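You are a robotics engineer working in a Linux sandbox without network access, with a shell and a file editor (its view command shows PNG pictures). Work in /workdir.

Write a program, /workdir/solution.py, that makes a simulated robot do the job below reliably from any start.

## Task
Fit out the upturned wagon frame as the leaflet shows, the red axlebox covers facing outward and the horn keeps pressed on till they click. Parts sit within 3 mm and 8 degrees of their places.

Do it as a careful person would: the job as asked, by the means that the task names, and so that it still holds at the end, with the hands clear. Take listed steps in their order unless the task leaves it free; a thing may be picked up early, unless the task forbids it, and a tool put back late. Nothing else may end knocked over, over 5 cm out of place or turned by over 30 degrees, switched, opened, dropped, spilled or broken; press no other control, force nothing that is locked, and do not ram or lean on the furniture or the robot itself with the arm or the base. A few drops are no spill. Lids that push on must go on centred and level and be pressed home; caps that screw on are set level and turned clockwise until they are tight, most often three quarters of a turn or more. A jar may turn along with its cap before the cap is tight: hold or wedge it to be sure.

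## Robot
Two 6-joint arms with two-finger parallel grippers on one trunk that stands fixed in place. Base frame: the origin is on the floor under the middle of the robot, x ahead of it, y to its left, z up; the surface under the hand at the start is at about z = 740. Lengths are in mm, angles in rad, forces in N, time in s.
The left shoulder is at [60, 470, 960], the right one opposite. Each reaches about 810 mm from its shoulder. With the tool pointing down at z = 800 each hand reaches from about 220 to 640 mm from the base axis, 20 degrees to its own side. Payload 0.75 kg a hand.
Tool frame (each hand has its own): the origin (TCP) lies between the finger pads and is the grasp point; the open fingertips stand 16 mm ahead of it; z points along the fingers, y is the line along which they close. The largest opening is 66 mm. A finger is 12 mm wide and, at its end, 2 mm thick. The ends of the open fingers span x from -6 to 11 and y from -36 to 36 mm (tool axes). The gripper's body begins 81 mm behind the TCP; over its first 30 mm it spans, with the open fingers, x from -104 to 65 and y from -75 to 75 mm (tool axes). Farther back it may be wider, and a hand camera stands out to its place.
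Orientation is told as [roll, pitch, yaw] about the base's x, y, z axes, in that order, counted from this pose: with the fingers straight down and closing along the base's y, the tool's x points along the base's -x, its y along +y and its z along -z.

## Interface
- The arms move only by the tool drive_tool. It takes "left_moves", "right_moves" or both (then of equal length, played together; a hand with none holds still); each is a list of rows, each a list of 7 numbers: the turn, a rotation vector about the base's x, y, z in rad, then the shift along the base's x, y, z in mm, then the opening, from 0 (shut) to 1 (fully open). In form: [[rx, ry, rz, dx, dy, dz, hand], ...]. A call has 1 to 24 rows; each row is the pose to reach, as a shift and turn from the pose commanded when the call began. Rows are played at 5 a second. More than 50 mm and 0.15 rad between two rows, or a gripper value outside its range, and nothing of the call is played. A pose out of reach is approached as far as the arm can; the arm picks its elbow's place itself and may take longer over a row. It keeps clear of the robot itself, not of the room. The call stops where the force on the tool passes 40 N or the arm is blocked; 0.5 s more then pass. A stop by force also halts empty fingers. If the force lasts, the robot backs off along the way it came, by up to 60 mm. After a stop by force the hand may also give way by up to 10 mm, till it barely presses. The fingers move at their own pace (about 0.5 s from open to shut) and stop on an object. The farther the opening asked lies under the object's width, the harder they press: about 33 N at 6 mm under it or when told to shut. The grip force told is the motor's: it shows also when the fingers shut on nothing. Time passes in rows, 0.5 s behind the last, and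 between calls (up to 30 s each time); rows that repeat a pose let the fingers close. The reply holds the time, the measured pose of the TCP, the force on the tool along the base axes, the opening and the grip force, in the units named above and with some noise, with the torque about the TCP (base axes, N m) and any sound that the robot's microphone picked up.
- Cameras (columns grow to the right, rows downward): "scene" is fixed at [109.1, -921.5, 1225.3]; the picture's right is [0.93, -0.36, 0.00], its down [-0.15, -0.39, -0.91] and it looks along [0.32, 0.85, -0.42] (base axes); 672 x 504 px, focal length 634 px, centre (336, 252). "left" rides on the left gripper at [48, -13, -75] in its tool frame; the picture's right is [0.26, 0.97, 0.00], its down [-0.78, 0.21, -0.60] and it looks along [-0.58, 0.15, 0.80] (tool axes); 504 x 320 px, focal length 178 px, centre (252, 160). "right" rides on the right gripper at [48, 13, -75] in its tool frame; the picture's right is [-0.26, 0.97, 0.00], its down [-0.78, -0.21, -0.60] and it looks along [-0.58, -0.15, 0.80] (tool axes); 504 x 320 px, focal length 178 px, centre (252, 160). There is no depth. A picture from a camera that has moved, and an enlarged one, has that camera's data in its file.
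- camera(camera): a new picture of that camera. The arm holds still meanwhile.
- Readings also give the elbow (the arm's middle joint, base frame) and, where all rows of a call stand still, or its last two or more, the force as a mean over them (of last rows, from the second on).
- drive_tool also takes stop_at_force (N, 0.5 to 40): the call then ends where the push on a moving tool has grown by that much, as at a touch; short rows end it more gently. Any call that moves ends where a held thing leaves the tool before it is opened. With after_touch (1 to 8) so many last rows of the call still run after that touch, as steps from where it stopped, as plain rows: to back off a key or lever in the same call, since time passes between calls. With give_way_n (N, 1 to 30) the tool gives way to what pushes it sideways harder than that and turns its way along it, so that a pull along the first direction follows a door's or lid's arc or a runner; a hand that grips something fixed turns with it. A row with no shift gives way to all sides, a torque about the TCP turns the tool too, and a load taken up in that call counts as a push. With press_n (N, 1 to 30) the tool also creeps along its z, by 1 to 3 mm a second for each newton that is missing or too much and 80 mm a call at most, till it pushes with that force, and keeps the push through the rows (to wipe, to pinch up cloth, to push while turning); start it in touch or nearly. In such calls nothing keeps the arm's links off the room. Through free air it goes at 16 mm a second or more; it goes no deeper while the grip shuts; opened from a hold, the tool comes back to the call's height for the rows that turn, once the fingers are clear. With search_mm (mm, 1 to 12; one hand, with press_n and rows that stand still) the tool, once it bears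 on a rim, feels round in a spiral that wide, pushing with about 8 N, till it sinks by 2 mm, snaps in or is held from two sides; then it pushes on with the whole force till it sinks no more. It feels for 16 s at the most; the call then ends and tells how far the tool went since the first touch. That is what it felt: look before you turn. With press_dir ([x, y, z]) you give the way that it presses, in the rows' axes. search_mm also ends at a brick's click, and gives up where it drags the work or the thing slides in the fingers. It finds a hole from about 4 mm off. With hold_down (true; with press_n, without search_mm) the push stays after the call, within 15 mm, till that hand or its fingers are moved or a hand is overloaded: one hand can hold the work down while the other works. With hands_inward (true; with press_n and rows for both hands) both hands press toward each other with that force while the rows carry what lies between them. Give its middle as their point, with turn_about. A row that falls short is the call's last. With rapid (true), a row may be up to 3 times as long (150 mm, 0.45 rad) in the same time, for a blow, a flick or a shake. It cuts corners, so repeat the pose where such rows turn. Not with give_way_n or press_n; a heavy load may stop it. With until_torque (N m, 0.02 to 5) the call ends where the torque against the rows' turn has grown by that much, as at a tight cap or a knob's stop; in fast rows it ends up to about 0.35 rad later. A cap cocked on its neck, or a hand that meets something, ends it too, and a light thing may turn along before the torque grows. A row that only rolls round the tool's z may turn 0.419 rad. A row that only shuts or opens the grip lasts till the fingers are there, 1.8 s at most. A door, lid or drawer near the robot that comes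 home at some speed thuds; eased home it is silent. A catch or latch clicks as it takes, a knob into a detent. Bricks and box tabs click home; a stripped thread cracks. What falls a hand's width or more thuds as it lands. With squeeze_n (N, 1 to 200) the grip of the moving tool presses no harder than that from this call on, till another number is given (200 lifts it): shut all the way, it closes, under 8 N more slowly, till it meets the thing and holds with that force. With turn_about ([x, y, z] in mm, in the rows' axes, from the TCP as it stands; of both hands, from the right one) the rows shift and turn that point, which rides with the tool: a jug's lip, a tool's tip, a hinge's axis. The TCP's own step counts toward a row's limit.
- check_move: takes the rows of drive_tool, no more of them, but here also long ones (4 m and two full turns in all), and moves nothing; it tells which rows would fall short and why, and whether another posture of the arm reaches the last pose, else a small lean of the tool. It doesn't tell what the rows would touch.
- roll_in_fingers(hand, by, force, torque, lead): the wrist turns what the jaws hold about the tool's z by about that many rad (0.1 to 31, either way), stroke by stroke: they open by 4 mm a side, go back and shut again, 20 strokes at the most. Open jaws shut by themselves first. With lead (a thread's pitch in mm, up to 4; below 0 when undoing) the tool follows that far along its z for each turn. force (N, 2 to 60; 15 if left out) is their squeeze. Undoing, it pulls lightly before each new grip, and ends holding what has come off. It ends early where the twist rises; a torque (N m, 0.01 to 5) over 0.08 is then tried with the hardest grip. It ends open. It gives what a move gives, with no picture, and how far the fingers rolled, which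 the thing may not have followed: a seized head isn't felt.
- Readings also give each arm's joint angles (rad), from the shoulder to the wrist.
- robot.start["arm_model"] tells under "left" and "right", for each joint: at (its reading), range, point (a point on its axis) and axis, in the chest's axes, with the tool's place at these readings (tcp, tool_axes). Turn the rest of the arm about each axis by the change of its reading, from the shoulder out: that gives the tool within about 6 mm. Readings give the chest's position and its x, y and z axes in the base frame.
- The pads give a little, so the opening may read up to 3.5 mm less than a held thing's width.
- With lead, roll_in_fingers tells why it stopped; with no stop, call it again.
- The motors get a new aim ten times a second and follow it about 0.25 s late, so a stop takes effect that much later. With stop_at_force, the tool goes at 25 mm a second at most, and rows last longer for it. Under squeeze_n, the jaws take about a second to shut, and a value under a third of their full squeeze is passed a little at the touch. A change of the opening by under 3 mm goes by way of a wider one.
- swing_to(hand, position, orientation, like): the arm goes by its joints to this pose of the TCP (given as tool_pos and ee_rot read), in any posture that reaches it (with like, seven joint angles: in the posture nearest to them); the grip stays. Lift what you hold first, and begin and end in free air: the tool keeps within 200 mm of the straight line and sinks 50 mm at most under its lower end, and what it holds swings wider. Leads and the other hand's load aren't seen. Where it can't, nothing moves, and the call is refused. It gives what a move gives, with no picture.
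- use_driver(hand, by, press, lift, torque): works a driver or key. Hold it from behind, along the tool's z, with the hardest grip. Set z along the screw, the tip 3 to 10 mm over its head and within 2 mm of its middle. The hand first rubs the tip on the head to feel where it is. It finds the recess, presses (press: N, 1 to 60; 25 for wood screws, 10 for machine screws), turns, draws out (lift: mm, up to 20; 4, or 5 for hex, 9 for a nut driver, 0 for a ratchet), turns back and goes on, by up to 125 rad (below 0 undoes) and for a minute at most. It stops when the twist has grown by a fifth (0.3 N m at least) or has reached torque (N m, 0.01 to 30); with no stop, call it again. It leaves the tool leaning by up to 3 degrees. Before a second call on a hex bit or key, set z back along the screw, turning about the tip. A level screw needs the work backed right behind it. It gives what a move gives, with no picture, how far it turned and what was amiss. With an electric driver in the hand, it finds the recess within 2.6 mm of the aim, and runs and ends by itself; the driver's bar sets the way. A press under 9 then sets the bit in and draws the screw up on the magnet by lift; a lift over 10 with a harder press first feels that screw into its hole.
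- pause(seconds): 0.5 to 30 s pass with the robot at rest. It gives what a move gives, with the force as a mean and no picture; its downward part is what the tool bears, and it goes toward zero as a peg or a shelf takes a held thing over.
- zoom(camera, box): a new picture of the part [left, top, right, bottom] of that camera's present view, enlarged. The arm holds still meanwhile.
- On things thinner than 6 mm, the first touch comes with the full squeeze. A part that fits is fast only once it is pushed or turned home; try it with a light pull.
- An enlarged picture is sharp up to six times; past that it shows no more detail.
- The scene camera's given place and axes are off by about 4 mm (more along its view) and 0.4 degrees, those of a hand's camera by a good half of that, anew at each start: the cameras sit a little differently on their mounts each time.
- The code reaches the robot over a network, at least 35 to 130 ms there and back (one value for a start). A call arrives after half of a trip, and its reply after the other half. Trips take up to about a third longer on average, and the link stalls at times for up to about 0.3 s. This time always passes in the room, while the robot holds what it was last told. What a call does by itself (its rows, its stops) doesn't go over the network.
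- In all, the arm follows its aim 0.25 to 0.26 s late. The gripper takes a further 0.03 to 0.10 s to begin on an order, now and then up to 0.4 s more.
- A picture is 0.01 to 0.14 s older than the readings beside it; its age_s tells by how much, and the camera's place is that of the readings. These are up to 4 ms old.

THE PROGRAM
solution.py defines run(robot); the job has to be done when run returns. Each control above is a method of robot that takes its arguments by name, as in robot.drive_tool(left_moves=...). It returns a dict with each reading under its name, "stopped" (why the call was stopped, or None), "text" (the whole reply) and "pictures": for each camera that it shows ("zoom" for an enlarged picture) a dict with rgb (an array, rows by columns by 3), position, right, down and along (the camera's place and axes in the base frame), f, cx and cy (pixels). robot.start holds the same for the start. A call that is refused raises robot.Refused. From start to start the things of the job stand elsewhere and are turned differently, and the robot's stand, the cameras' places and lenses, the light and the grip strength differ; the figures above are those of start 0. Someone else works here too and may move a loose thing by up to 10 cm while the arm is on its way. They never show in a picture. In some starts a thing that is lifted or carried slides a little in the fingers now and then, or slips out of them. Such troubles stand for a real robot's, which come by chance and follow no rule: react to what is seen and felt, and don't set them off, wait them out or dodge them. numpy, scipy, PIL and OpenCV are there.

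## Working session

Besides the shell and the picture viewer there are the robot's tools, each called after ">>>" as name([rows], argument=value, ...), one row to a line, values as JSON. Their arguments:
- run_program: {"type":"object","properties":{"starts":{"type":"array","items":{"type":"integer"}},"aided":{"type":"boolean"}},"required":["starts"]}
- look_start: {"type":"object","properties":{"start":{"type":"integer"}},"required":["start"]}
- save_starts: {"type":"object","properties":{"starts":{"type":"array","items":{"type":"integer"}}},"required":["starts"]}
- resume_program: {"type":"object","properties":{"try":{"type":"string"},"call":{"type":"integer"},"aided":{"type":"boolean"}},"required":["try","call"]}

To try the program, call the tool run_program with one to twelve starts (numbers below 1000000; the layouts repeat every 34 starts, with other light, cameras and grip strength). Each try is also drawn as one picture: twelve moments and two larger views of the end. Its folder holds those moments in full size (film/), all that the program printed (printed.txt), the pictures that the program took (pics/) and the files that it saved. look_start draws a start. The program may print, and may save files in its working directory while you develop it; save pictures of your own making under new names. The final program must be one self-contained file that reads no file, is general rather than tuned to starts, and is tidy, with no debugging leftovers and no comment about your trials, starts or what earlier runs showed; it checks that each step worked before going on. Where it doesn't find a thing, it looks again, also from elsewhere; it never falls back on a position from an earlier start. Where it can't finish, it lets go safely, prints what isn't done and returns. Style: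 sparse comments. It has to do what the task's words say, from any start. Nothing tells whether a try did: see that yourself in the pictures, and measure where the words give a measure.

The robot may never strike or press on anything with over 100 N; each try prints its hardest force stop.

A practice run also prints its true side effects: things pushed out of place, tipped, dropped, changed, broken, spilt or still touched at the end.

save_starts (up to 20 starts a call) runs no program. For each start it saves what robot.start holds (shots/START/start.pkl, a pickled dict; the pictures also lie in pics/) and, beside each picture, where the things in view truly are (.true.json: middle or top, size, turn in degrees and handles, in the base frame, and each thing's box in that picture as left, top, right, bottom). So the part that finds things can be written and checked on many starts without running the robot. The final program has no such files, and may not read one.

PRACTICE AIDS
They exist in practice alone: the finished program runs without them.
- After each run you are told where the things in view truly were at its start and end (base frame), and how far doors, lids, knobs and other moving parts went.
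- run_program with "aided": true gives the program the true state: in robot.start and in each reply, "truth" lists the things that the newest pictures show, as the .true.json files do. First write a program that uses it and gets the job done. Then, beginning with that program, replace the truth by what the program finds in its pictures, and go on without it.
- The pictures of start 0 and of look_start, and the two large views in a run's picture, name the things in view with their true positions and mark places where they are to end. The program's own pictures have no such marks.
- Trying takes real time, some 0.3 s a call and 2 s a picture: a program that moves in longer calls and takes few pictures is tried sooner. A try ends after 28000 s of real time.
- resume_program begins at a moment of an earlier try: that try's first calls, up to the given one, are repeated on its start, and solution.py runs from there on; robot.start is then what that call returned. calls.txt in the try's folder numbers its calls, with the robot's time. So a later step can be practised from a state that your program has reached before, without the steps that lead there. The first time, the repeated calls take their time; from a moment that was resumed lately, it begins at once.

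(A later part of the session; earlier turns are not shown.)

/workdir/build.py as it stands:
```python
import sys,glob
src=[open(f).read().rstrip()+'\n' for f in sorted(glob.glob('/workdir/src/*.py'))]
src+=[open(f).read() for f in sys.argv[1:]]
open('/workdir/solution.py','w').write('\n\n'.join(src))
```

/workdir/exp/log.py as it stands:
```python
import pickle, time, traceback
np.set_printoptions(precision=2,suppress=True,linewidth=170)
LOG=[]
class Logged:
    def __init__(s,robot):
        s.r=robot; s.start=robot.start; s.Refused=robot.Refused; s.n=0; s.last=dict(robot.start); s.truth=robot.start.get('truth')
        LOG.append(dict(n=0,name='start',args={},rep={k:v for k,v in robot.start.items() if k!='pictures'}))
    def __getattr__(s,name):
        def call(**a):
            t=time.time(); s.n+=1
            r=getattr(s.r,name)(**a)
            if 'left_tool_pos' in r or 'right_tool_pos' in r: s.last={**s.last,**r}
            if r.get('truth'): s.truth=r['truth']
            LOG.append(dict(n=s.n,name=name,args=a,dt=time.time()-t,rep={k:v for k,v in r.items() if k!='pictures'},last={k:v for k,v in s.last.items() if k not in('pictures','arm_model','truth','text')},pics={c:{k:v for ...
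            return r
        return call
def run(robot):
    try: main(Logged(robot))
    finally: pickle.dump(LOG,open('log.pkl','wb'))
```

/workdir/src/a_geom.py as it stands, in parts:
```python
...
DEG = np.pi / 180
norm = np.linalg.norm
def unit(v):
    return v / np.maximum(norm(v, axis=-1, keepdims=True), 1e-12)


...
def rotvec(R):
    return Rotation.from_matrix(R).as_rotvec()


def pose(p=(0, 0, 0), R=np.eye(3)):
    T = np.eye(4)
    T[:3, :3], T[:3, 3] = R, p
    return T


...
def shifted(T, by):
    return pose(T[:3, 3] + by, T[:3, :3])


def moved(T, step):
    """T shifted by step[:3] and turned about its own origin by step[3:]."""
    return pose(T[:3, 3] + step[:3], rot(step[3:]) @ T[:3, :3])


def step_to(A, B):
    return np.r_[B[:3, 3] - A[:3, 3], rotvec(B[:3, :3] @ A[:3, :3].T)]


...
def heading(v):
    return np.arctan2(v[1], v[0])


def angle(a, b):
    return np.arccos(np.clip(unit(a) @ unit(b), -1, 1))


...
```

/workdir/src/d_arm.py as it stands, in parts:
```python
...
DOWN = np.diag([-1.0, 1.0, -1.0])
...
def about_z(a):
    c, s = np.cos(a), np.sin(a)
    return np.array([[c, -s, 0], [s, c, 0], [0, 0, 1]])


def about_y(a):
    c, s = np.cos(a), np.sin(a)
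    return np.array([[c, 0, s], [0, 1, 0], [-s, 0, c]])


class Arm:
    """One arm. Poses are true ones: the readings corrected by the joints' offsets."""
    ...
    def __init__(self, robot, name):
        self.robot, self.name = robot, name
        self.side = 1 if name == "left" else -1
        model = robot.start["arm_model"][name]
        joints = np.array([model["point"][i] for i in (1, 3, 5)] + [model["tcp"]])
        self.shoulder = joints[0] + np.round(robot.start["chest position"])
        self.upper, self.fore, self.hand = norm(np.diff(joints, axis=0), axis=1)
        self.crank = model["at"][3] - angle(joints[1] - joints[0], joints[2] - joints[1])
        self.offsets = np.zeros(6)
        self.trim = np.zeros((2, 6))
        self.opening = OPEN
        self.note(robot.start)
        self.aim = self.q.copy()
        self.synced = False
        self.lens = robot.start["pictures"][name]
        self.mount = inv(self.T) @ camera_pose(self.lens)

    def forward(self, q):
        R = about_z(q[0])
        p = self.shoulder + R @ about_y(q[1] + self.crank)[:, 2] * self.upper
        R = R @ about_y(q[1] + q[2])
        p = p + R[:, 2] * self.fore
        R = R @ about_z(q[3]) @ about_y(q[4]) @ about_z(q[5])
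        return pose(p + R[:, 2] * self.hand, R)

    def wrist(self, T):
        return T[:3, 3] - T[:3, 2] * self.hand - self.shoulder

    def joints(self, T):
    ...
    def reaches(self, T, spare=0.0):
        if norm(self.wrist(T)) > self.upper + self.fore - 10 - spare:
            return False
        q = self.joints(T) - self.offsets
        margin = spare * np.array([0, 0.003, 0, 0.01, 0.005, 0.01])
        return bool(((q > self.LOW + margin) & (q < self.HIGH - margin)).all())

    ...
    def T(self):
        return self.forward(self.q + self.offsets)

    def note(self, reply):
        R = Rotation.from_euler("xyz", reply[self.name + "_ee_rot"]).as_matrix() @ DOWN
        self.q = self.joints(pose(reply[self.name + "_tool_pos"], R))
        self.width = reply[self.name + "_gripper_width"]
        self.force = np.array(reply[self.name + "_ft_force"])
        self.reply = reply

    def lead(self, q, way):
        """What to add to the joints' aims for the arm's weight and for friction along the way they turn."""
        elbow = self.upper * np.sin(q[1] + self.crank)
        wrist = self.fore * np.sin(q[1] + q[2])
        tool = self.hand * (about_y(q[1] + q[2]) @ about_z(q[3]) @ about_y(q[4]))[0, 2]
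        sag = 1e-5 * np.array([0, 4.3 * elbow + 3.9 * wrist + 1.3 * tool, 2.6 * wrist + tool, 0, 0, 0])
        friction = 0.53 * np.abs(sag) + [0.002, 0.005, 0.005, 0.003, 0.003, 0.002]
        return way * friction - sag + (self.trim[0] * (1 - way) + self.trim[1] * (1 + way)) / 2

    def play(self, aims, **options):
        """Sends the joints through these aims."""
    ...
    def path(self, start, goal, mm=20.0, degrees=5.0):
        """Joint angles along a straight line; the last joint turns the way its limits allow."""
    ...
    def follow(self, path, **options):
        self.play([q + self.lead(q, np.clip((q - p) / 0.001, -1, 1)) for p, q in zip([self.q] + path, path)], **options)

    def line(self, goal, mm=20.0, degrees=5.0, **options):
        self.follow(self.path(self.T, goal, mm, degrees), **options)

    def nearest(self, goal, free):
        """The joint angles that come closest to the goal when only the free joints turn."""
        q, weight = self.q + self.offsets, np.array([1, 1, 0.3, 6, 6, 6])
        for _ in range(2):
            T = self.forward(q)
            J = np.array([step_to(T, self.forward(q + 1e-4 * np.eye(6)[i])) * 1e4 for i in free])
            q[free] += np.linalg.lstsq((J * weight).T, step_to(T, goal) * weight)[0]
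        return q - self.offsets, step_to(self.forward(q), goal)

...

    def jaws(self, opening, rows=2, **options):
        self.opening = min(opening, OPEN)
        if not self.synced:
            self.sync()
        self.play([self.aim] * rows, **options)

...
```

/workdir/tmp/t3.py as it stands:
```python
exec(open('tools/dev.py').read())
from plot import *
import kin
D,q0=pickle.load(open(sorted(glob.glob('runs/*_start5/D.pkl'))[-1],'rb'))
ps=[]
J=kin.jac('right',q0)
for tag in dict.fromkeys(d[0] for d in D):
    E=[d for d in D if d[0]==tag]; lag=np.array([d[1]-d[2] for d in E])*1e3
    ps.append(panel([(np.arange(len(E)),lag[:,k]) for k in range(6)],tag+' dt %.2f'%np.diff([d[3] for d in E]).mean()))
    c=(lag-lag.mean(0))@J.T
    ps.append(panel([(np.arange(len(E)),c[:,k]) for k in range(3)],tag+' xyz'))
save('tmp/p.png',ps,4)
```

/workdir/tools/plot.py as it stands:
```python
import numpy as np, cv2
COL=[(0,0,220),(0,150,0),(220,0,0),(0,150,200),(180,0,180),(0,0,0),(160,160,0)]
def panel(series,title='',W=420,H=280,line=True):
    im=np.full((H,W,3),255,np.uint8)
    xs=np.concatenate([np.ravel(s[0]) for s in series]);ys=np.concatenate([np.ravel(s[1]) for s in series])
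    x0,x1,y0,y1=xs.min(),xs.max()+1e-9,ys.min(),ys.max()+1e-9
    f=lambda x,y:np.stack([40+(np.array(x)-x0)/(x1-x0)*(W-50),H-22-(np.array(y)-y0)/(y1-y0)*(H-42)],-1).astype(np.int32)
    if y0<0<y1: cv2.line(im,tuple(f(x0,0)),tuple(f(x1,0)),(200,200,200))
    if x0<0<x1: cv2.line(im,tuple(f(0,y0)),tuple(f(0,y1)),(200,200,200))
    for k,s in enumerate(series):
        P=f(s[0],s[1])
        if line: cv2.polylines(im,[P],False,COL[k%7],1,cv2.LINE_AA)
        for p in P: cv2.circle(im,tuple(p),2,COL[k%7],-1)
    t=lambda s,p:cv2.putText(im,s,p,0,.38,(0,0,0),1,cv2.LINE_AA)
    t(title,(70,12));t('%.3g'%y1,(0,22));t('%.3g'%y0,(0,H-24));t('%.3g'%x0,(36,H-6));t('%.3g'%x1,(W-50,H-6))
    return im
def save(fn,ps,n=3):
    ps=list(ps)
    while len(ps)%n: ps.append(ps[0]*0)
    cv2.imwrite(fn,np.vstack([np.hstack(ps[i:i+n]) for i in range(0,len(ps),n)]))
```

>>> run_program(starts=[5], aided=true)

```text
start 5: the program ran to its end; ended at 150 s after 171 calls; force stops 0; side effects: none; picture: runs/012_start5/film.png
truly, at the start (base frame, mm): wagon frame middle [535.0, 32.0, 774.0], turned -9.0 degrees; axle spring middle [638.0, -132.0, 749.0], turned 91.0 degrees; axlebox middle [504.0, -521.0, 750.0], turned -31.0 degrees; buffer middle [391.0, 315.0, 762.0], turned 4.0 degrees; axle spring middle [363.0, -5.0, 749.0], turned -9.0 degrees; axlebox middle [617.0, -313.0, 760.0], turned 38.0 degrees; buffer middle [398.0, 220.0, 762.0], turned 4.0 degrees; axle spring middle [634.0, -416.0, 759.0], turned 7.0 degrees; axlebox middle [703.0, -338.0, 750.0], turned -42.0 degrees; buffer middle [448.0, 333.0, 762.0], turned -176.0 degrees; axle spring middle [484.0, -272.0, 759.0], turned 158.0 degrees; axlebox middle [659.0, -223.0, 750.0], turned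 -63.0 degrees; buffer middle [455.0, 238.0, 762.0], turned -176.0 degrees; wheelset middle [575.0, 335.0, 781.0], turned -86.0 degrees; wheelset middle [582.0, 236.0, 781.0], turned -86.0 degrees; brake cylinder middle [579.0, -443.0, 771.0], turned -70.0 degrees
truly, at the end (base frame, mm): wagon frame middle [535.0, 32.0, 774.0], turned -9.0 degrees; axle spring middle [638.0, -132.0, 749.0], turned 91.0 degrees; axlebox middle [504.0, -521.0, 750.0], turned -31.0 degrees; buffer middle [391.0, 315.0, 762.0], turned 4.0 degrees; axle spring middle [363.0, -5.0, 749.0], turned -9.0 degrees; axlebox middle [617.0, -313.0, 760.0], turned 38.0 degrees; buffer middle [398.0, 220.0, 762.0], turned 4.0 degrees; axle spring middle [634.0, -416.0, 759.0], turned 7.0 degrees; axlebox middle [703.0, -338.0, 750.0], turned -42.0 degrees; buffer middle [448.0, 333.0, 762.0], turned -176.0 degrees; axle spring middle [484.0, -272.0, 759.0], turned 158.0 degrees; axlebox middle [659.0, -223.0, 750.0], turned -63.0 degrees; buffer middle [455.0, 238.0, 762.0], turned -176.0 degrees; wheelset middle [575.0, 335.0, 781.0], turned -86.0 degrees; wheelset middle [582.0, 236.0, 781.0], turned -86.0 degrees; brake cylinder middle [579.0, -443.0, 771.0], turned -70.0 degrees
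```

```bash
cd /workdir && python tmp/t3.py
```

```text
(no output)
```

View /workdir/tmp/p.png

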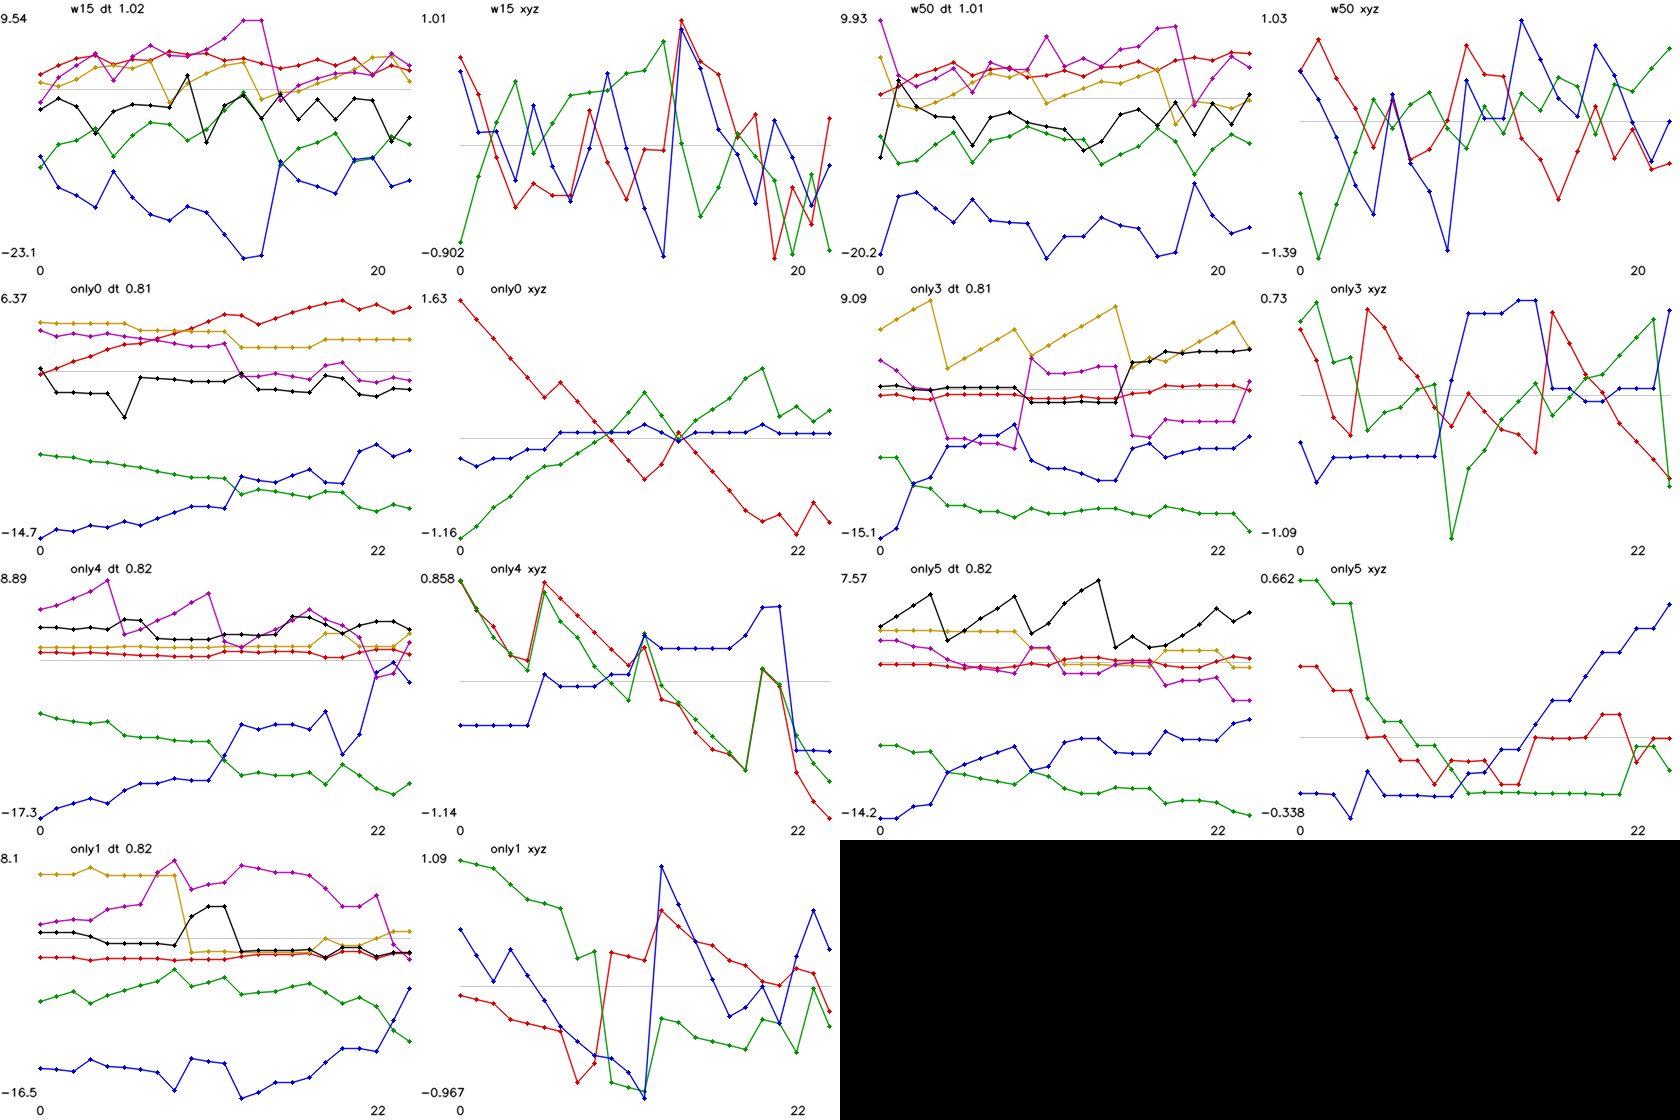

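```bash
cd /workdir && cat > tools/cmds.py <<'E'
exec(open('/workdir/tools/dev.py').read())
class R: pass
def cmds(run,h):
    r=R(); r.start=pickle.load(open('/workdir/shots/5/start.pkl','rb')); a=Arm(r,h); out=[]; C=None
    for l in pickle.load(open(f'/workdir/runs/{run}/log.pkl','rb'))[1:]:
        if l['name']=='swing_to' and l['args']['hand']==h: C=pose(l['args']['position'],Rotation.from_euler('xyz',l['args']['orientation']).as_matrix()@DOWN); rows=None
        elif l['name']=='drive_tool' and h+'_moves' in l['args'] and C is not None:
            rows=[moved(C,np.r_[w[3:6],w[:3]]) for w in l['args'][h+'_moves']]; C=rows[-1]
        else: continue
        a.note(l['rep']); out.append(dict(n=l['n'],rows=rows,C=C,T=a.T,q=a.q,c=a.joints(C),jr=np.delete(l['rep'][h+'_joint angles'],2),t=l['rep']['time_s']))
    return a,out
E
cat > tmp/t2.py <<'E'
exec(open('tools/cmds.py').read())
from plot import *
a,O=cmds('012_start5','right')
ps=[]
for k,n0 in enumerate(range(48,171,25)):
    E=[o for o in O if n0<=o['n']<n0+24]
    c=np.array([step_to(E[0]['C'],o['C']) for o in E])*[1,1,1,1e3,1e3,1e3];t=np.array([step_to(E[0]['T'],o['T']) for o in E])*[1,1,1,1e3,1e3,1e3]
    j=np.array([o['jr']-E[0]['jr'] for o in E])*1e3; x=np.arange(24)
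    ps+=[panel([(x,c[:,i]) for i in range(3)]+[(x,t[:,i]) for i in range(3)],'pos cmd rgb, read ymk'),panel([(x,c[:,i]) for i in range(3,6)]+[(x,t[:,i]) for i in range(3,6)],'rot'),panel([(x,j[:,i]) for i in range(6)],'joints rgbymk')]
save('tmp/p.png',ps,3)
E
python tmp/t2.py
```

```text
(no output)
```

View /workdir/tmp/p.png

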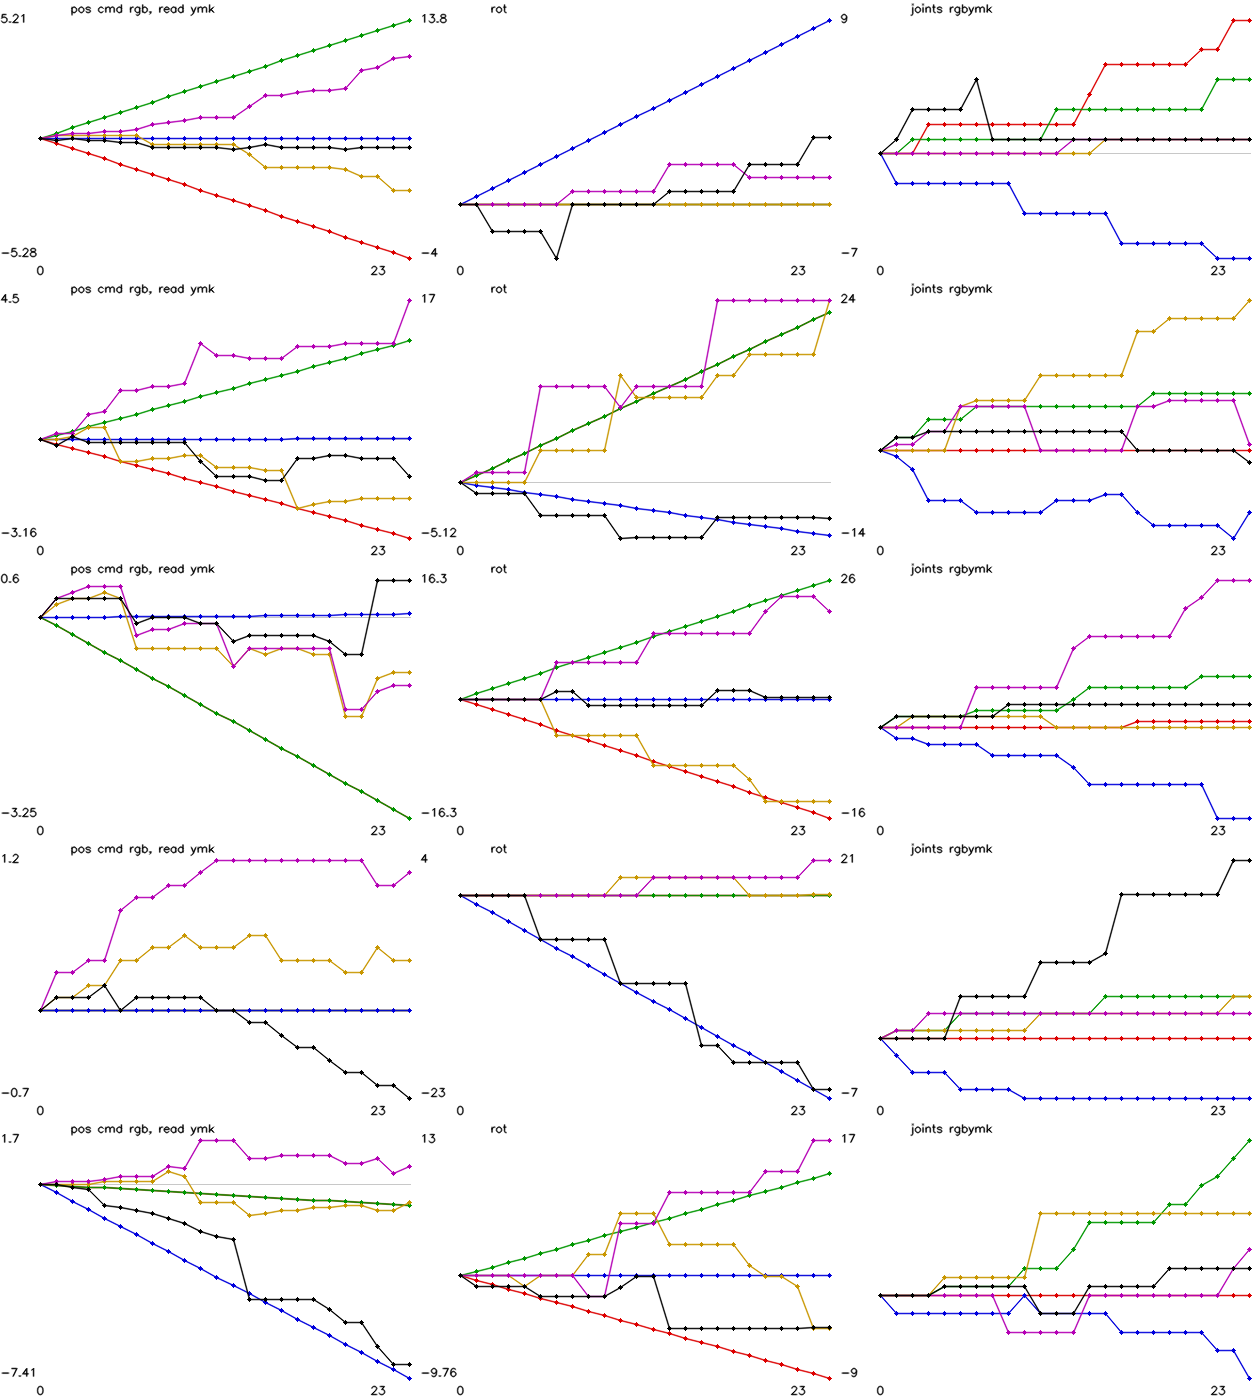

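```bash
cd /workdir && cat > tmp/t4.py <<'E'
exec(open('tools/dev.py').read())
from plot import *
ps=[]
DD=[pickle.load(open(f'runs/{run}/D.pkl','rb'))[0] for run in('006_start1','006_start6')]
for h in('left','right'):
    lag=[np.array([d['ds'][-1]-d[h] for d in D[:44]])*1e3 for D in DD]; c=np.array([d['ds'][-1][1] for d in DD[0][:44]])*1e3
    for k in range(6): ps.append(panel([(np.arange(44),l[:,k]) for l in lag],f'{h} q{k}',320,230))
save('tmp/p.png',ps,6)
E
python tmp/t4.py
```

```text
(no output)
```

View /workdir/tmp/p.png

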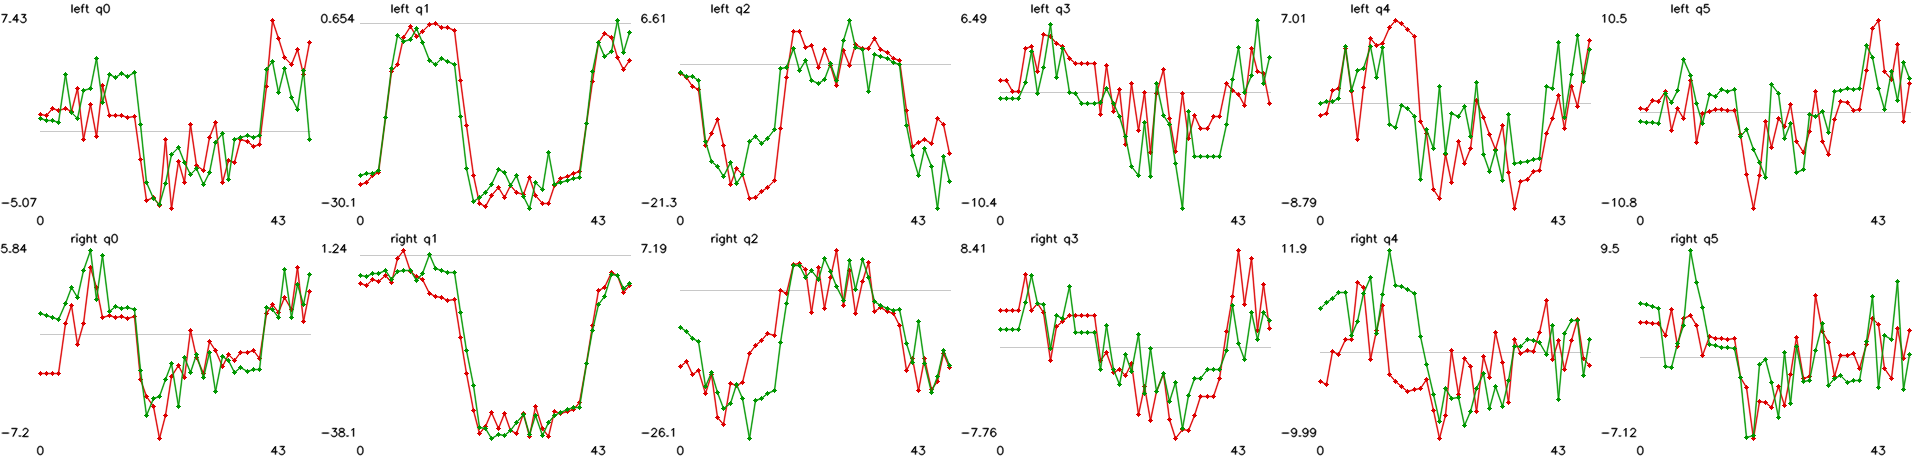

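```bash
cd /workdir && cat > exp/e6.py <<'E'
def main(r):
    def mv(d,w=(0,0,0),n=1):
        r.drive_tool(right_moves=[[*(np.array(w,float)*(i+1)/n),*(np.array(d,float)*(i+1)/n),1] for i in range(n)])
    for d,w in (((0,0,-.3),0*Z),((-.2,.2,0),0*Z),((-.2,-.2,0),0*Z),((0,0,-2),0*Z),(0*Z,X*1e-3),(0*Z,Y*1e-3)):
        r.swing_to(hand='right',position=[440,-90,900],orientation=[0,0,0]); mv(unit(np.array(d,float))*25,w*40,3)
        for i in range(26): mv(d,w)
E
python build.py exp/log.py exp/e6.py
```

```text
(no output)
```

>>> run_program(starts=[5], aided=true)

```text
start 5: the program ran to its end; ended at 141 s after 168 calls; force stops 0; side effects: none; picture: runs/013_start5/film.png
truly, at the start (base frame, mm): wagon frame middle [535.0, 32.0, 774.0], turned -9.0 degrees; axle spring middle [638.0, -132.0, 749.0], turned 91.0 degrees; axlebox middle [504.0, -521.0, 750.0], turned -31.0 degrees; buffer middle [391.0, 315.0, 762.0], turned 4.0 degrees; axle spring middle [363.0, -5.0, 749.0], turned -9.0 degrees; axlebox middle [617.0, -313.0, 760.0], turned 38.0 degrees; buffer middle [398.0, 220.0, 762.0], turned 4.0 degrees; axle spring middle [634.0, -416.0, 759.0], turned 7.0 degrees; axlebox middle [703.0, -338.0, 750.0], turned -42.0 degrees; buffer middle [448.0, 333.0, 762.0], turned -176.0 degrees; axle spring middle [484.0, -272.0, 759.0], turned 158.0 degrees; axlebox middle [659.0, -223.0, 750.0], turned -63.0 degrees; buffer middle [455.0, 238.0, 762.0], turned -176.0 degrees; wheelset middle [575.0, 335.0, 781.0], turned -86.0 degrees; wheelset middle [582.0, 236.0, 781.0], turned -86.0 degrees; brake cylinder middle [579.0, -443.0, 771.0], turned -70.0 degrees
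truly, at the end (base frame, mm): wagon frame middle [535.0, 32.0, 774.0], turned -9.0 degrees; axle spring middle [638.0, -132.0, 749.0], turned 91.0 degrees; axlebox middle [504.0, -521.0, 750.0], turned -31.0 degrees; buffer middle [391.0, 315.0, 762.0], turned 4.0 degrees; axle spring middle [363.0, -5.0, 749.0], turned -9.0 degrees; axlebox middle [617.0, -313.0, 760.0], turned 38.0 degrees; buffer middle [398.0, 220.0, 762.0], turned 4.0 degrees; axle spring middle [634.0, -416.0, 759.0], turned 7.0 degrees; axlebox middle [703.0, -338.0, 750.0], turned -42.0 degrees; axle spring middle [484.0, -272.0, 759.0], turned 158.0 degrees; axlebox middle [659.0, -223.0, 750.0], turned -63.0 degrees; buffer middle [455.0, 238.0, 762.0], turned -176.0 degrees; wheelset middle [575.0, 335.0, 781.0], turned -86.0 degrees; wheelset middle [582.0, 236.0, 781.0], turned -86.0 degrees; brake cylinder middle [579.0, -443.0, 771.0], turned -70.0 degrees; horn keep middle [580.0, -219.0, 746.0], turned -34.0 degrees
```

```bash
cd /workdir && sed -i "s/012_start5/013_start5/; s/range(48,171,25)/range(2,168,28)/; s/n0+24/n0+27/; s/arange(24)/arange(27)/" tmp/t2.py && sed -i 's/W=420,H=280/W=400,H=220/' tools/plot.py && python tmp/t2.py
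```

```text
(no output)
```

View /workdir/tmp/p.png

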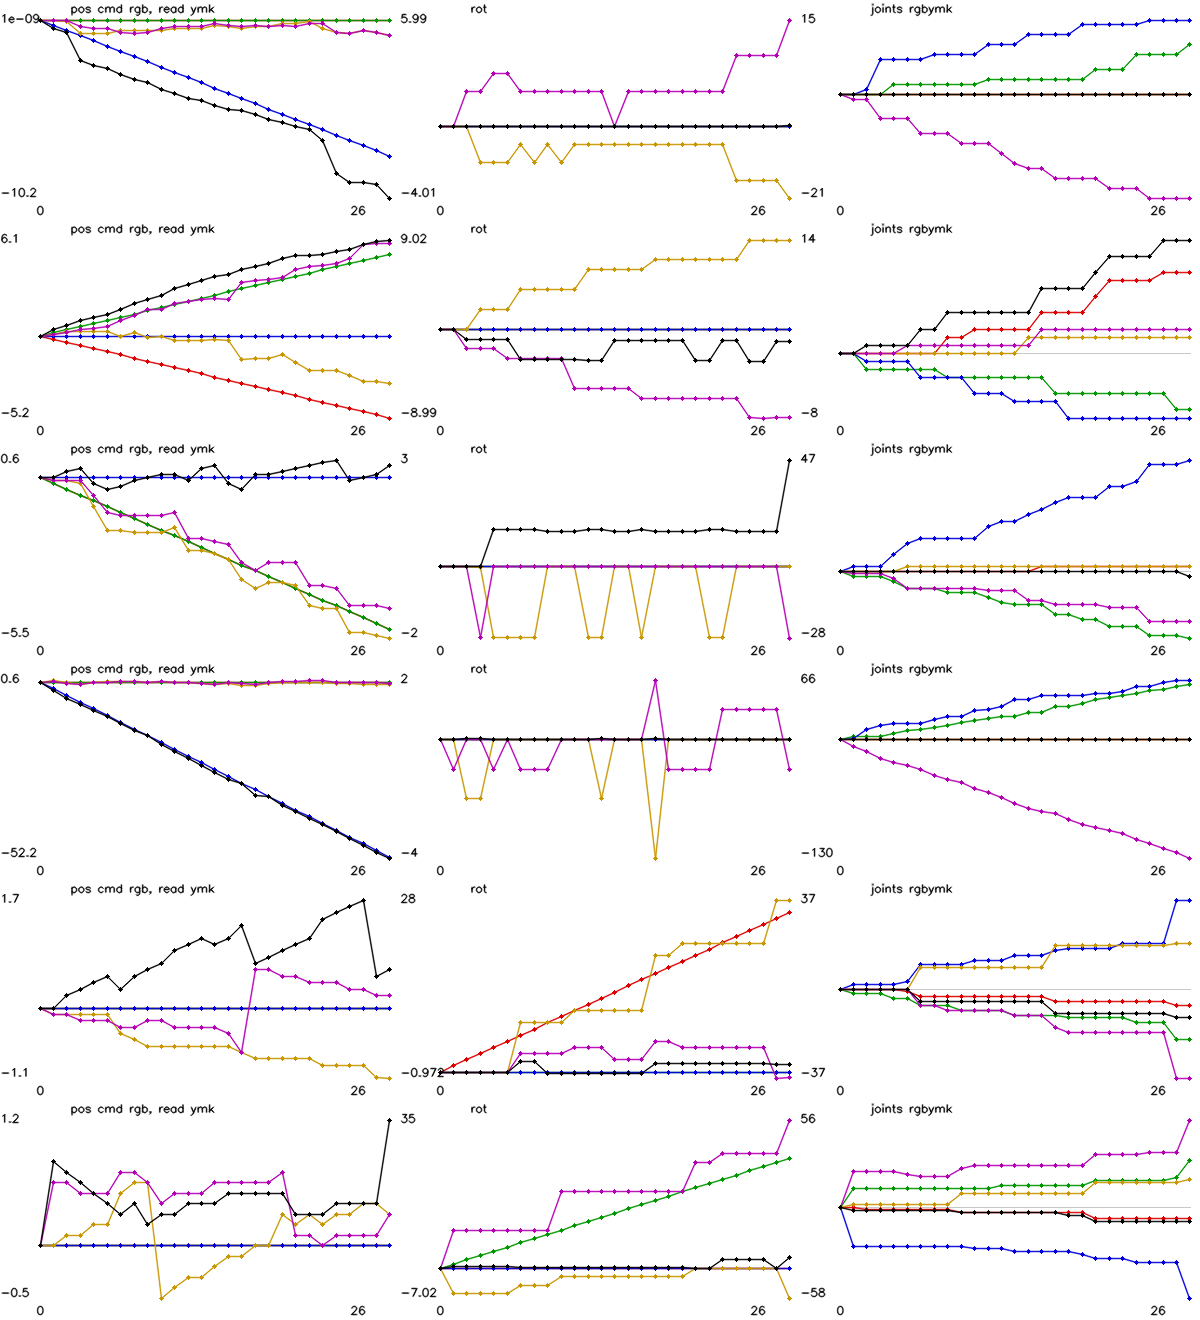

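```bash
cd /workdir
cat > exp/e8.py <<'E'
def main(r):
    AA=[Arm(r,'right'),Arm(r,'left')]; rng=np.random.default_rng(0); D=[]
    P=[(440,-90,850),(390,260,850)]
    for A,p in zip(AA,P): A.line(pose(p,DOWN),35)
    def f(A):
        d=A.lead(A.q,1)-A.lead(A.q,0); d=d*[1.3,1,-1,0,0,0]
        return A.wrist(A.forward(A.q+d))-A.wrist(A.forward(A.q))
    for tag,amps in [('a',[1.2,1.1,1,.9,.5]),('b',[1.6,1.4,1.2,1,.6]),('c',[2,1.8,1.6,1.4,1.2,1,.6]),('d',[1.2,1.2,1.2,1.2,.6]),('e',[1.3,1.3,.6]),('f',[1.1,1,.5])]:
        r.drive_tool(**{A.name+'_moves':[[*(rng.normal(size=3)*.03),0,0,0,1]] for A in AA})
        c=np.zeros(3); E=[]
        for i in range(11):
            c2=rng.normal(size=3)*2.5
            rep=r.drive_tool(**{A.name+'_moves':[[0,0,0,*(c2-c+f(A)*a*(-1)**k),1] for k,a in enumerate(amps+[0]) for _ in range(1+(tag=='f'))] for A in AA}); c=c2
            for A in AA: A.note(rep)
            if i: E.append([np.r_[about_z(A.q[0]).T@(A.T[:3,3]-c),about_z(A.q[0]).T@rotvec(A.T[:3,:3]@DOWN)*1e3] for A in AA])
        D.append((tag,np.array(E))); print(tag,*np.std(E,0))
    pickle.dump(D,open('D.pkl','wb'))
E
python build.py exp/log.py exp/e8.py
```

```text
(no output)
```

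>>> run_program(starts=[6], aided=true)

```text
start 6: the program ran to its end; ended at 138 s after 76 calls; force stops 0; side effects: none; picture: runs/014_start6/film.png
truly, at the start (base frame, mm): wagon frame middle [535.0, 34.0, 774.0], turned -85.0 degrees; axle spring middle [533.0, -348.0, 759.0], turned 12.0 degrees; axlebox middle [417.0, -398.0, 760.0], turned 79.0 degrees; buffer middle [342.0, 393.0, 762.0], turned 4.0 degrees; axle spring middle [613.0, -227.0, 759.0], turned 79.0 degrees; axlebox middle [464.0, -285.0, 760.0], turned -155.0 degrees; buffer middle [350.0, 299.0, 762.0], turned 4.0 degrees; axle spring middle [300.0, -85.0, 749.0], turned 135.0 degrees; axlebox middle [329.0, -127.0, 750.0], turned -122.0 degrees; buffer middle [399.0, 412.0, 762.0], turned -175.0 degrees; axle spring middle [392.0, -291.0, 759.0], turned -147.0 degrees; axlebox middle [399.0, -79.0, 750.0], turned 16.0 degrees; buffer middle [406.0, 318.0, 762.0], turned -175.0 degrees; wheelset middle [525.0, 416.0, 781.0], turned -86.0 degrees; wheelset middle [533.0, 316.0, 781.0], turned -86.0 degrees; brake cylinder middle [427.0, -196.0, 761.0], turned -166.0 degrees
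truly, at the end (base frame, mm): wagon frame middle [535.0, 34.0, 774.0], turned -85.0 degrees; axle spring middle [533.0, -348.0, 759.0], turned 12.0 degrees; axlebox middle [417.0, -398.0, 760.0], turned 79.0 degrees; buffer middle [342.0, 393.0, 762.0], turned 4.0 degrees; axle spring middle [613.0, -227.0, 759.0], turned 79.0 degrees; axlebox middle [464.0, -285.0, 760.0], turned -155.0 degrees; buffer middle [350.0, 299.0, 762.0], turned 4.0 degrees; axle spring middle [300.0, -85.0, 749.0], turned 135.0 degrees; axlebox middle [329.0, -127.0, 750.0], turned -122.0 degrees; buffer middle [399.0, 412.0, 762.0], turned -175.0 degrees; axle spring middle [392.0, -291.0, 759.0], turned -147.0 degrees; axlebox middle [399.0, -79.0, 750.0], turned 16.0 degrees; buffer middle [406.0, 318.0, 762.0], turned -175.0 degrees; wheelset middle [525.0, 416.0, 781.0], turned -86.0 degrees; wheelset middle [533.0, 316.0, 781.0], turned -86.0 degrees; brake cylinder middle [427.0, -196.0, 761.0], turned -166.0 degrees
a [2.22 1.02 3.69 0.33 6.79 1.  ] [2.04 1.22 1.16 0.67 2.56 0.99]
b [1.58 1.42 2.47 0.65 3.4  1.18] [2.54 1.6  1.43 1.11 3.22 2.37]
c [2.34 1.24 1.05 0.69 2.52 0.95] [1.47 0.92 0.84 0.4  1.75 0.99]
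d [1.81 1.39 3.16 0.48 6.35 1.93] [1.85 1.38 1.31 0.48 3.25 0.75]
e [1.38 1.32 2.59 0.46 4.68 1.01] [2.48 1.55 1.55 0.48 3.55 0.95]
f [2.09 1.37 0.62 1.26 2.12 1.23] [2.32 1.38 0.48 0.59 1.14 0.45]
```

```bash
cd /workdir && cat > tmp/t2.py <<'E'
exec(open('tools/cmds.py').read())
for h in('right','left'):
    a,O=cmds('014_start6',h); O=O[-72:]
    for k,tag in enumerate('abcdef'):
        E=O[k*12+2:k*12+12]; Rz=about_z(E[0]['q'][0])
        e=np.array([step_to(o['C'],o['T']) for o in E]); e=np.c_[e[:,:3]@Rz,e[:,3:]@Rz*1e3]
        print(h,tag,e.mean(0)[[0,1,2,4]],e.std(0)[[0,1,2,4]],np.mean([o['c']-o['q'] for o in E],0)*1e3)
    print(a.lead(a.q,0)*1e3,(a.lead(a.q,1)-a.lead(a.q,0))*1e3)
E
python tmp/t2.py
```

```text
right a [ -4.68  -0.7  -15.34  32.2 ] [1.16 0.77 3.69 6.79] [  1.23 -25.32  -5.81   0.17  -1.08   2.  ]
right b [ -4.84  -0.85 -14.62  29.98] [0.41 1.08 2.47 3.41] [  0.73 -21.93  -9.48   2.57   1.42   1.6 ]
right c [ -4.83  -0.58 -15.51  31.53] [0.52 1.   1.05 2.65] [  1.13 -24.07  -9.1   -0.42   1.57   1.36]
right d [ -4.39  -0.73 -13.42  27.94] [0.99 0.96 3.16 6.48] [  0.87 -19.94  -9.37   1.35   1.55  -1.91]
right e [ -4.45  -0.7  -13.5   30.51] [0.69 0.87 2.59 4.52] [  1.2  -22.37  -5.17   0.42  -3.     0.27]
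right f [ -4.64  -0.32 -13.63  31.12] [0.63 0.38 0.62 2.04] [  0.83 -22.4   -5.09  -0.66  -3.79   1.43]
[  0.   -21.34  -7.47   0.     0.     0.  ] [ 2.   16.31  8.96  3.    3.    2.  ]
left a [-4.44  0.46 -8.54 21.04] [1.12 0.61 1.16 2.55] [ -2.1  -16.43  -9.04   2.08   4.44  -1.64]
left b [-4.07 -0.   -8.23 23.69] [0.69 0.76 1.43 3.12] [ -0.82 -17.91  -5.47   2.15  -0.18  -3.94]
left c [-4.18  0.25 -8.04 24.22] [0.57 0.51 0.84 1.77] [  0.29 -17.55  -5.41  -2.12  -1.31   2.11]
left d [-4.29  0.04 -7.74 23.31] [0.67 0.86 1.31 3.22] [ -0.43 -15.94  -6.65   0.66  -0.67  -1.65]
left e [-4.08  0.32 -7.3  21.02] [0.91 0.95 1.55 3.5 ] [  1.5  -14.55  -6.8   -5.49   0.49   4.03]
left f [-4.55  0.6  -7.59 21.44] [0.6  0.49 0.48 1.01] [  0.25 -14.08  -8.7   -4.22   1.48   2.2 ]
[  0.   -15.76  -6.22   0.     0.     0.  ] [ 2.   13.35  8.3   3.    3.    2.  ]
```

```bash
cd /workdir && cat > tmp/t2.py <<'E'
exec(open('tools/cmds.py').read())
from plot import *
ps=[]
for run,h in(('006_start1','right'),('006_start6','left'),('008_start5','right'),('014_start6','left')):
    a,O=cmds(run,h); O=O[2:]
    c=np.array([np.r_[o['C'][:3,3],Rotation.from_matrix(o['C'][:3,:3]@DOWN).as_euler('xyz')*1e3] for o in O])
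    e=np.array([step_to(o['C'],o['T']) for o in O])*[1,1,1,1e3,1e3,1e3]
    lag=np.array([o['c']-o['q'] for o in O])
    A=np.c_[np.ones(len(O)),lag[:,1]]
    e=e-A@np.linalg.lstsq(A,e)[0]
    for ks,fs in(((0,1),np.linspace(.3,2.2,150)),((3,4,5),np.linspace(.05,.3,150))):
        Z_=[np.array([np.mean(e[:,k]*np.exp(2j*np.pi*c[:,k]*f)) for f in fs]) for k in ks]
        ps.append(panel([(fs,np.abs(z)) for z in Z_],run+h)); print(run,h,[(round(1/fs[np.abs(z).argmax()],2),round(np.abs(z).max(),2),round(np.angle(z[np.abs(z).argmax()]),1)) for z in Z_])
save('tmp/p.png',ps,4)
E
python tmp/t2.py | sed 's/np.float64//g'
```

```text
006_start1 right [((0.7), (0.12), (2.4)), ((0.53), (0.17), (0.0))]
006_start1 right [((8.42), (0.29), (0.8)), ((3.47), (0.29), (3.0)), ((8.19), (0.24), (0.8))]
006_start6 left [((0.49), (0.13), (-2.0)), ((0.68), (0.13), (0.7))]
006_start6 left [((11.29), (0.68), (3.1)), ((4.29), (0.3), (0.4)), ((8.79), (0.37), (-0.4))]
008_start5 right [((2.04), (0.21), (0.1)), ((0.65), (0.15), (0.5))]
008_start5 right [((3.33), (0.29), (-2.6)), ((9.8), (0.63), (-0.7)), ((6.42), (0.56), (-0.2))]
014_start6 left [((1.55), (0.21), (-1.9)), ((1.02), (0.18), (-1.4))]
014_start6 left [((4.97), (1.72), (-2.6)), ((8.42), (0.73), (2.6)), ((5.1), (0.79), (1.8))]
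```

View /workdir/tmp/p.png

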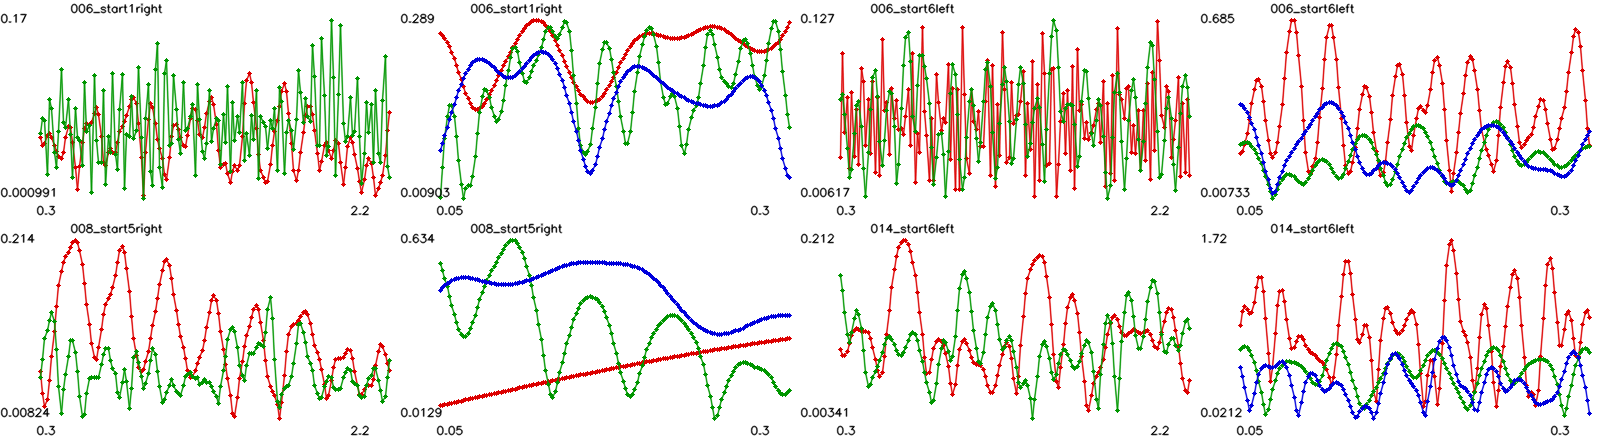

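```bash
cd /workdir && python - <<'E'
s=open('src/d_arm.py').read()
a=s.index('    def nearest('); b=s.index('    def jaws(')
s=s[:a]+'''    def nudge(self, shift, mm=4.0):
        """Shifts the commanded pose. Any turn of it would scatter the tool by a millimetre."""
        start, n = self.forward(self.aim), int(norm(shift) / mm) + 1
        self.play([self.joints(shifted(start, shift * (i + 1) / n)) for i in range(n)])

    def aside(self, goal):
        """The side to come down from, so that no joint has to turn back against its friction."""
        w = self.wrist(goal)
        return about_z(heading(w)) @ [np.sign(w[2]), 0.6, 0]

    def come_down(self, goal, height=12.0):
        aside = self.aside(goal)
        top, gate = shifted(goal, 5 * aside + (height + 9) * Z), shifted(goal, 2 * aside + height * Z)
        self.follow(self.path(self.T, top) + self.path(top, gate, 5))
        self.sink(goal)

    def sink(self, goal, mm=4.5):
        n = int(max(self.T[2, 3] - goal[2, 3], 0) / mm) + 1
        for i in range(n):
            self.nudge((goal - self.T)[:3, 3] * [0.7, 0.7, 1 / (n - i)])

'''+s[b:]
s=s.replace(" + (self.trim[0] * (1 - way) + self.trim[1] * (1 + way)) / 2","").replace("        self.trim = np.zeros((2, 6))\n","")
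open('src/d_arm.py','w').write(s)
E
cat > exp/e7.py <<'E'
def main(r):
    A=Arm(r,'right'); rng=np.random.default_rng(int(A.q[0]*1e3)); D=[]
    for k in range(14):
        while True:
            tilt=rng.choice([0,0,15,30])*DEG; az=rng.uniform(-25,-15)*DEG; d=rng.uniform(380,590)+200*np.sin(tilt)
            g=pose(A.shoulder*[1,1,0]+about_z(az)@[d,0,rng.uniform(800,835)],about_z(az)@about_y(-tilt)@about_z(rng.uniform(-1.5,1.5))@DOWN)
            if A.reaches(g,5) and A.reaches(shifted(g,40*Z),5) and g[0,3]<640: break
        A.line(shifted(g,40*Z),35); E=[]
        n=A.nudge
        def nud(*a): E.append(about_z(az).T@(A.T-g)[:3,3]); n(*a)
        A.nudge=nud; A.come_down(g); A.nudge(-5*Z); A.nudge(-8*Z); A.nudge=n; E.append(about_z(az).T@(A.T-g)[:3,3])
        D.append((d,tilt,A.wrist(g)[2],np.array(E),step_to(A.T,g)[3:]/DEG));A.line(shifted(g,40*Z),35)
    pickle.dump(D,open('D.pkl','wb'))
E
python build.py exp/log.py exp/e7.py
cat > tmp/t3.py <<'E'
exec(open('tools/dev.py').read())
for f in sorted(glob.glob('runs/*/D.pkl'))[-1:]:
    for d,t,h,E,a in pickle.load(open(f,'rb')): print(int(d),round(t/DEG),int(h),*np.round(E.T,1),np.round(a,1))
E
```

```text
(no output)
```

>>> run_program(starts=[10], aided=true)

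```text
start 10: the program ran to its end; ended at 158 s after 115 calls; force stops 0; side effects: none; picture: runs/015_start10/film.png
truly, at the start (base frame, mm): wagon frame middle [539.0, 16.0, 774.0], turned -92.0 degrees; axle spring middle [310.0, -128.0, 749.0], turned 45.0 degrees; axlebox middle [530.0, -194.0, 753.0], turned -150.0 degrees; buffer middle [362.0, 404.0, 762.0], turned -5.0 degrees; axle spring middle [554.0, -309.0, 759.0], turned 102.0 degrees; axlebox middle [341.0, -56.0, 750.0], turned 166.0 degrees; buffer middle [354.0, 310.0, 762.0], turned -5.0 degrees; axle spring middle [452.0, -398.0, 759.0], turned -1.0 degrees; axlebox middle [433.0, -189.0, 750.0], turned 119.0 degrees; buffer middle [421.0, 414.0, 762.0], turned 175.0 degrees; axle spring middle [350.0, -236.0, 759.0], turned 66.0 degrees; axlebox middle [298.0, -292.0, 750.0], turned -9.0 degrees; buffer middle [413.0, 319.0, 762.0], turned 175.0 degrees; wheelset middle [547.0, 396.0, 781.0], turned -95.0 degrees; wheelset middle [538.0, 297.0, 781.0], turned -95.0 degrees; brake cylinder middle [617.0, -173.0, 761.0], turned 93.0 degrees
truly, at the end (base frame, mm): wagon frame middle [539.0, 16.0, 774.0], turned -92.0 degrees; axle spring middle [310.0, -128.0, 749.0], turned 45.0 degrees; axlebox middle [530.0, -194.0, 753.0], turned -150.0 degrees; buffer middle [362.0, 404.0, 762.0], turned -5.0 degrees; axle spring middle [554.0, -309.0, 759.0], turned 102.0 degrees; axlebox middle [341.0, -56.0, 750.0], turned 166.0 degrees; buffer middle [354.0, 310.0, 762.0], turned -5.0 degrees; axle spring middle [452.0, -398.0, 759.0], turned -1.0 degrees; axlebox middle [433.0, -189.0, 750.0], turned 119.0 degrees; buffer middle [421.0, 414.0, 762.0], turned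 175.0 degrees; axle spring middle [350.0, -236.0, 759.0], turned 66.0 degrees; axlebox middle [298.0, -292.0, 750.0], turned -9.0 degrees; buffer middle [413.0, 319.0, 762.0], turned 175.0 degrees; wheelset middle [547.0, 396.0, 781.0], turned -95.0 degrees; wheelset middle [538.0, 297.0, 781.0], turned -95.0 degrees; brake cylinder middle [617.0, -173.0, 761.0], turned 93.0 degrees
```

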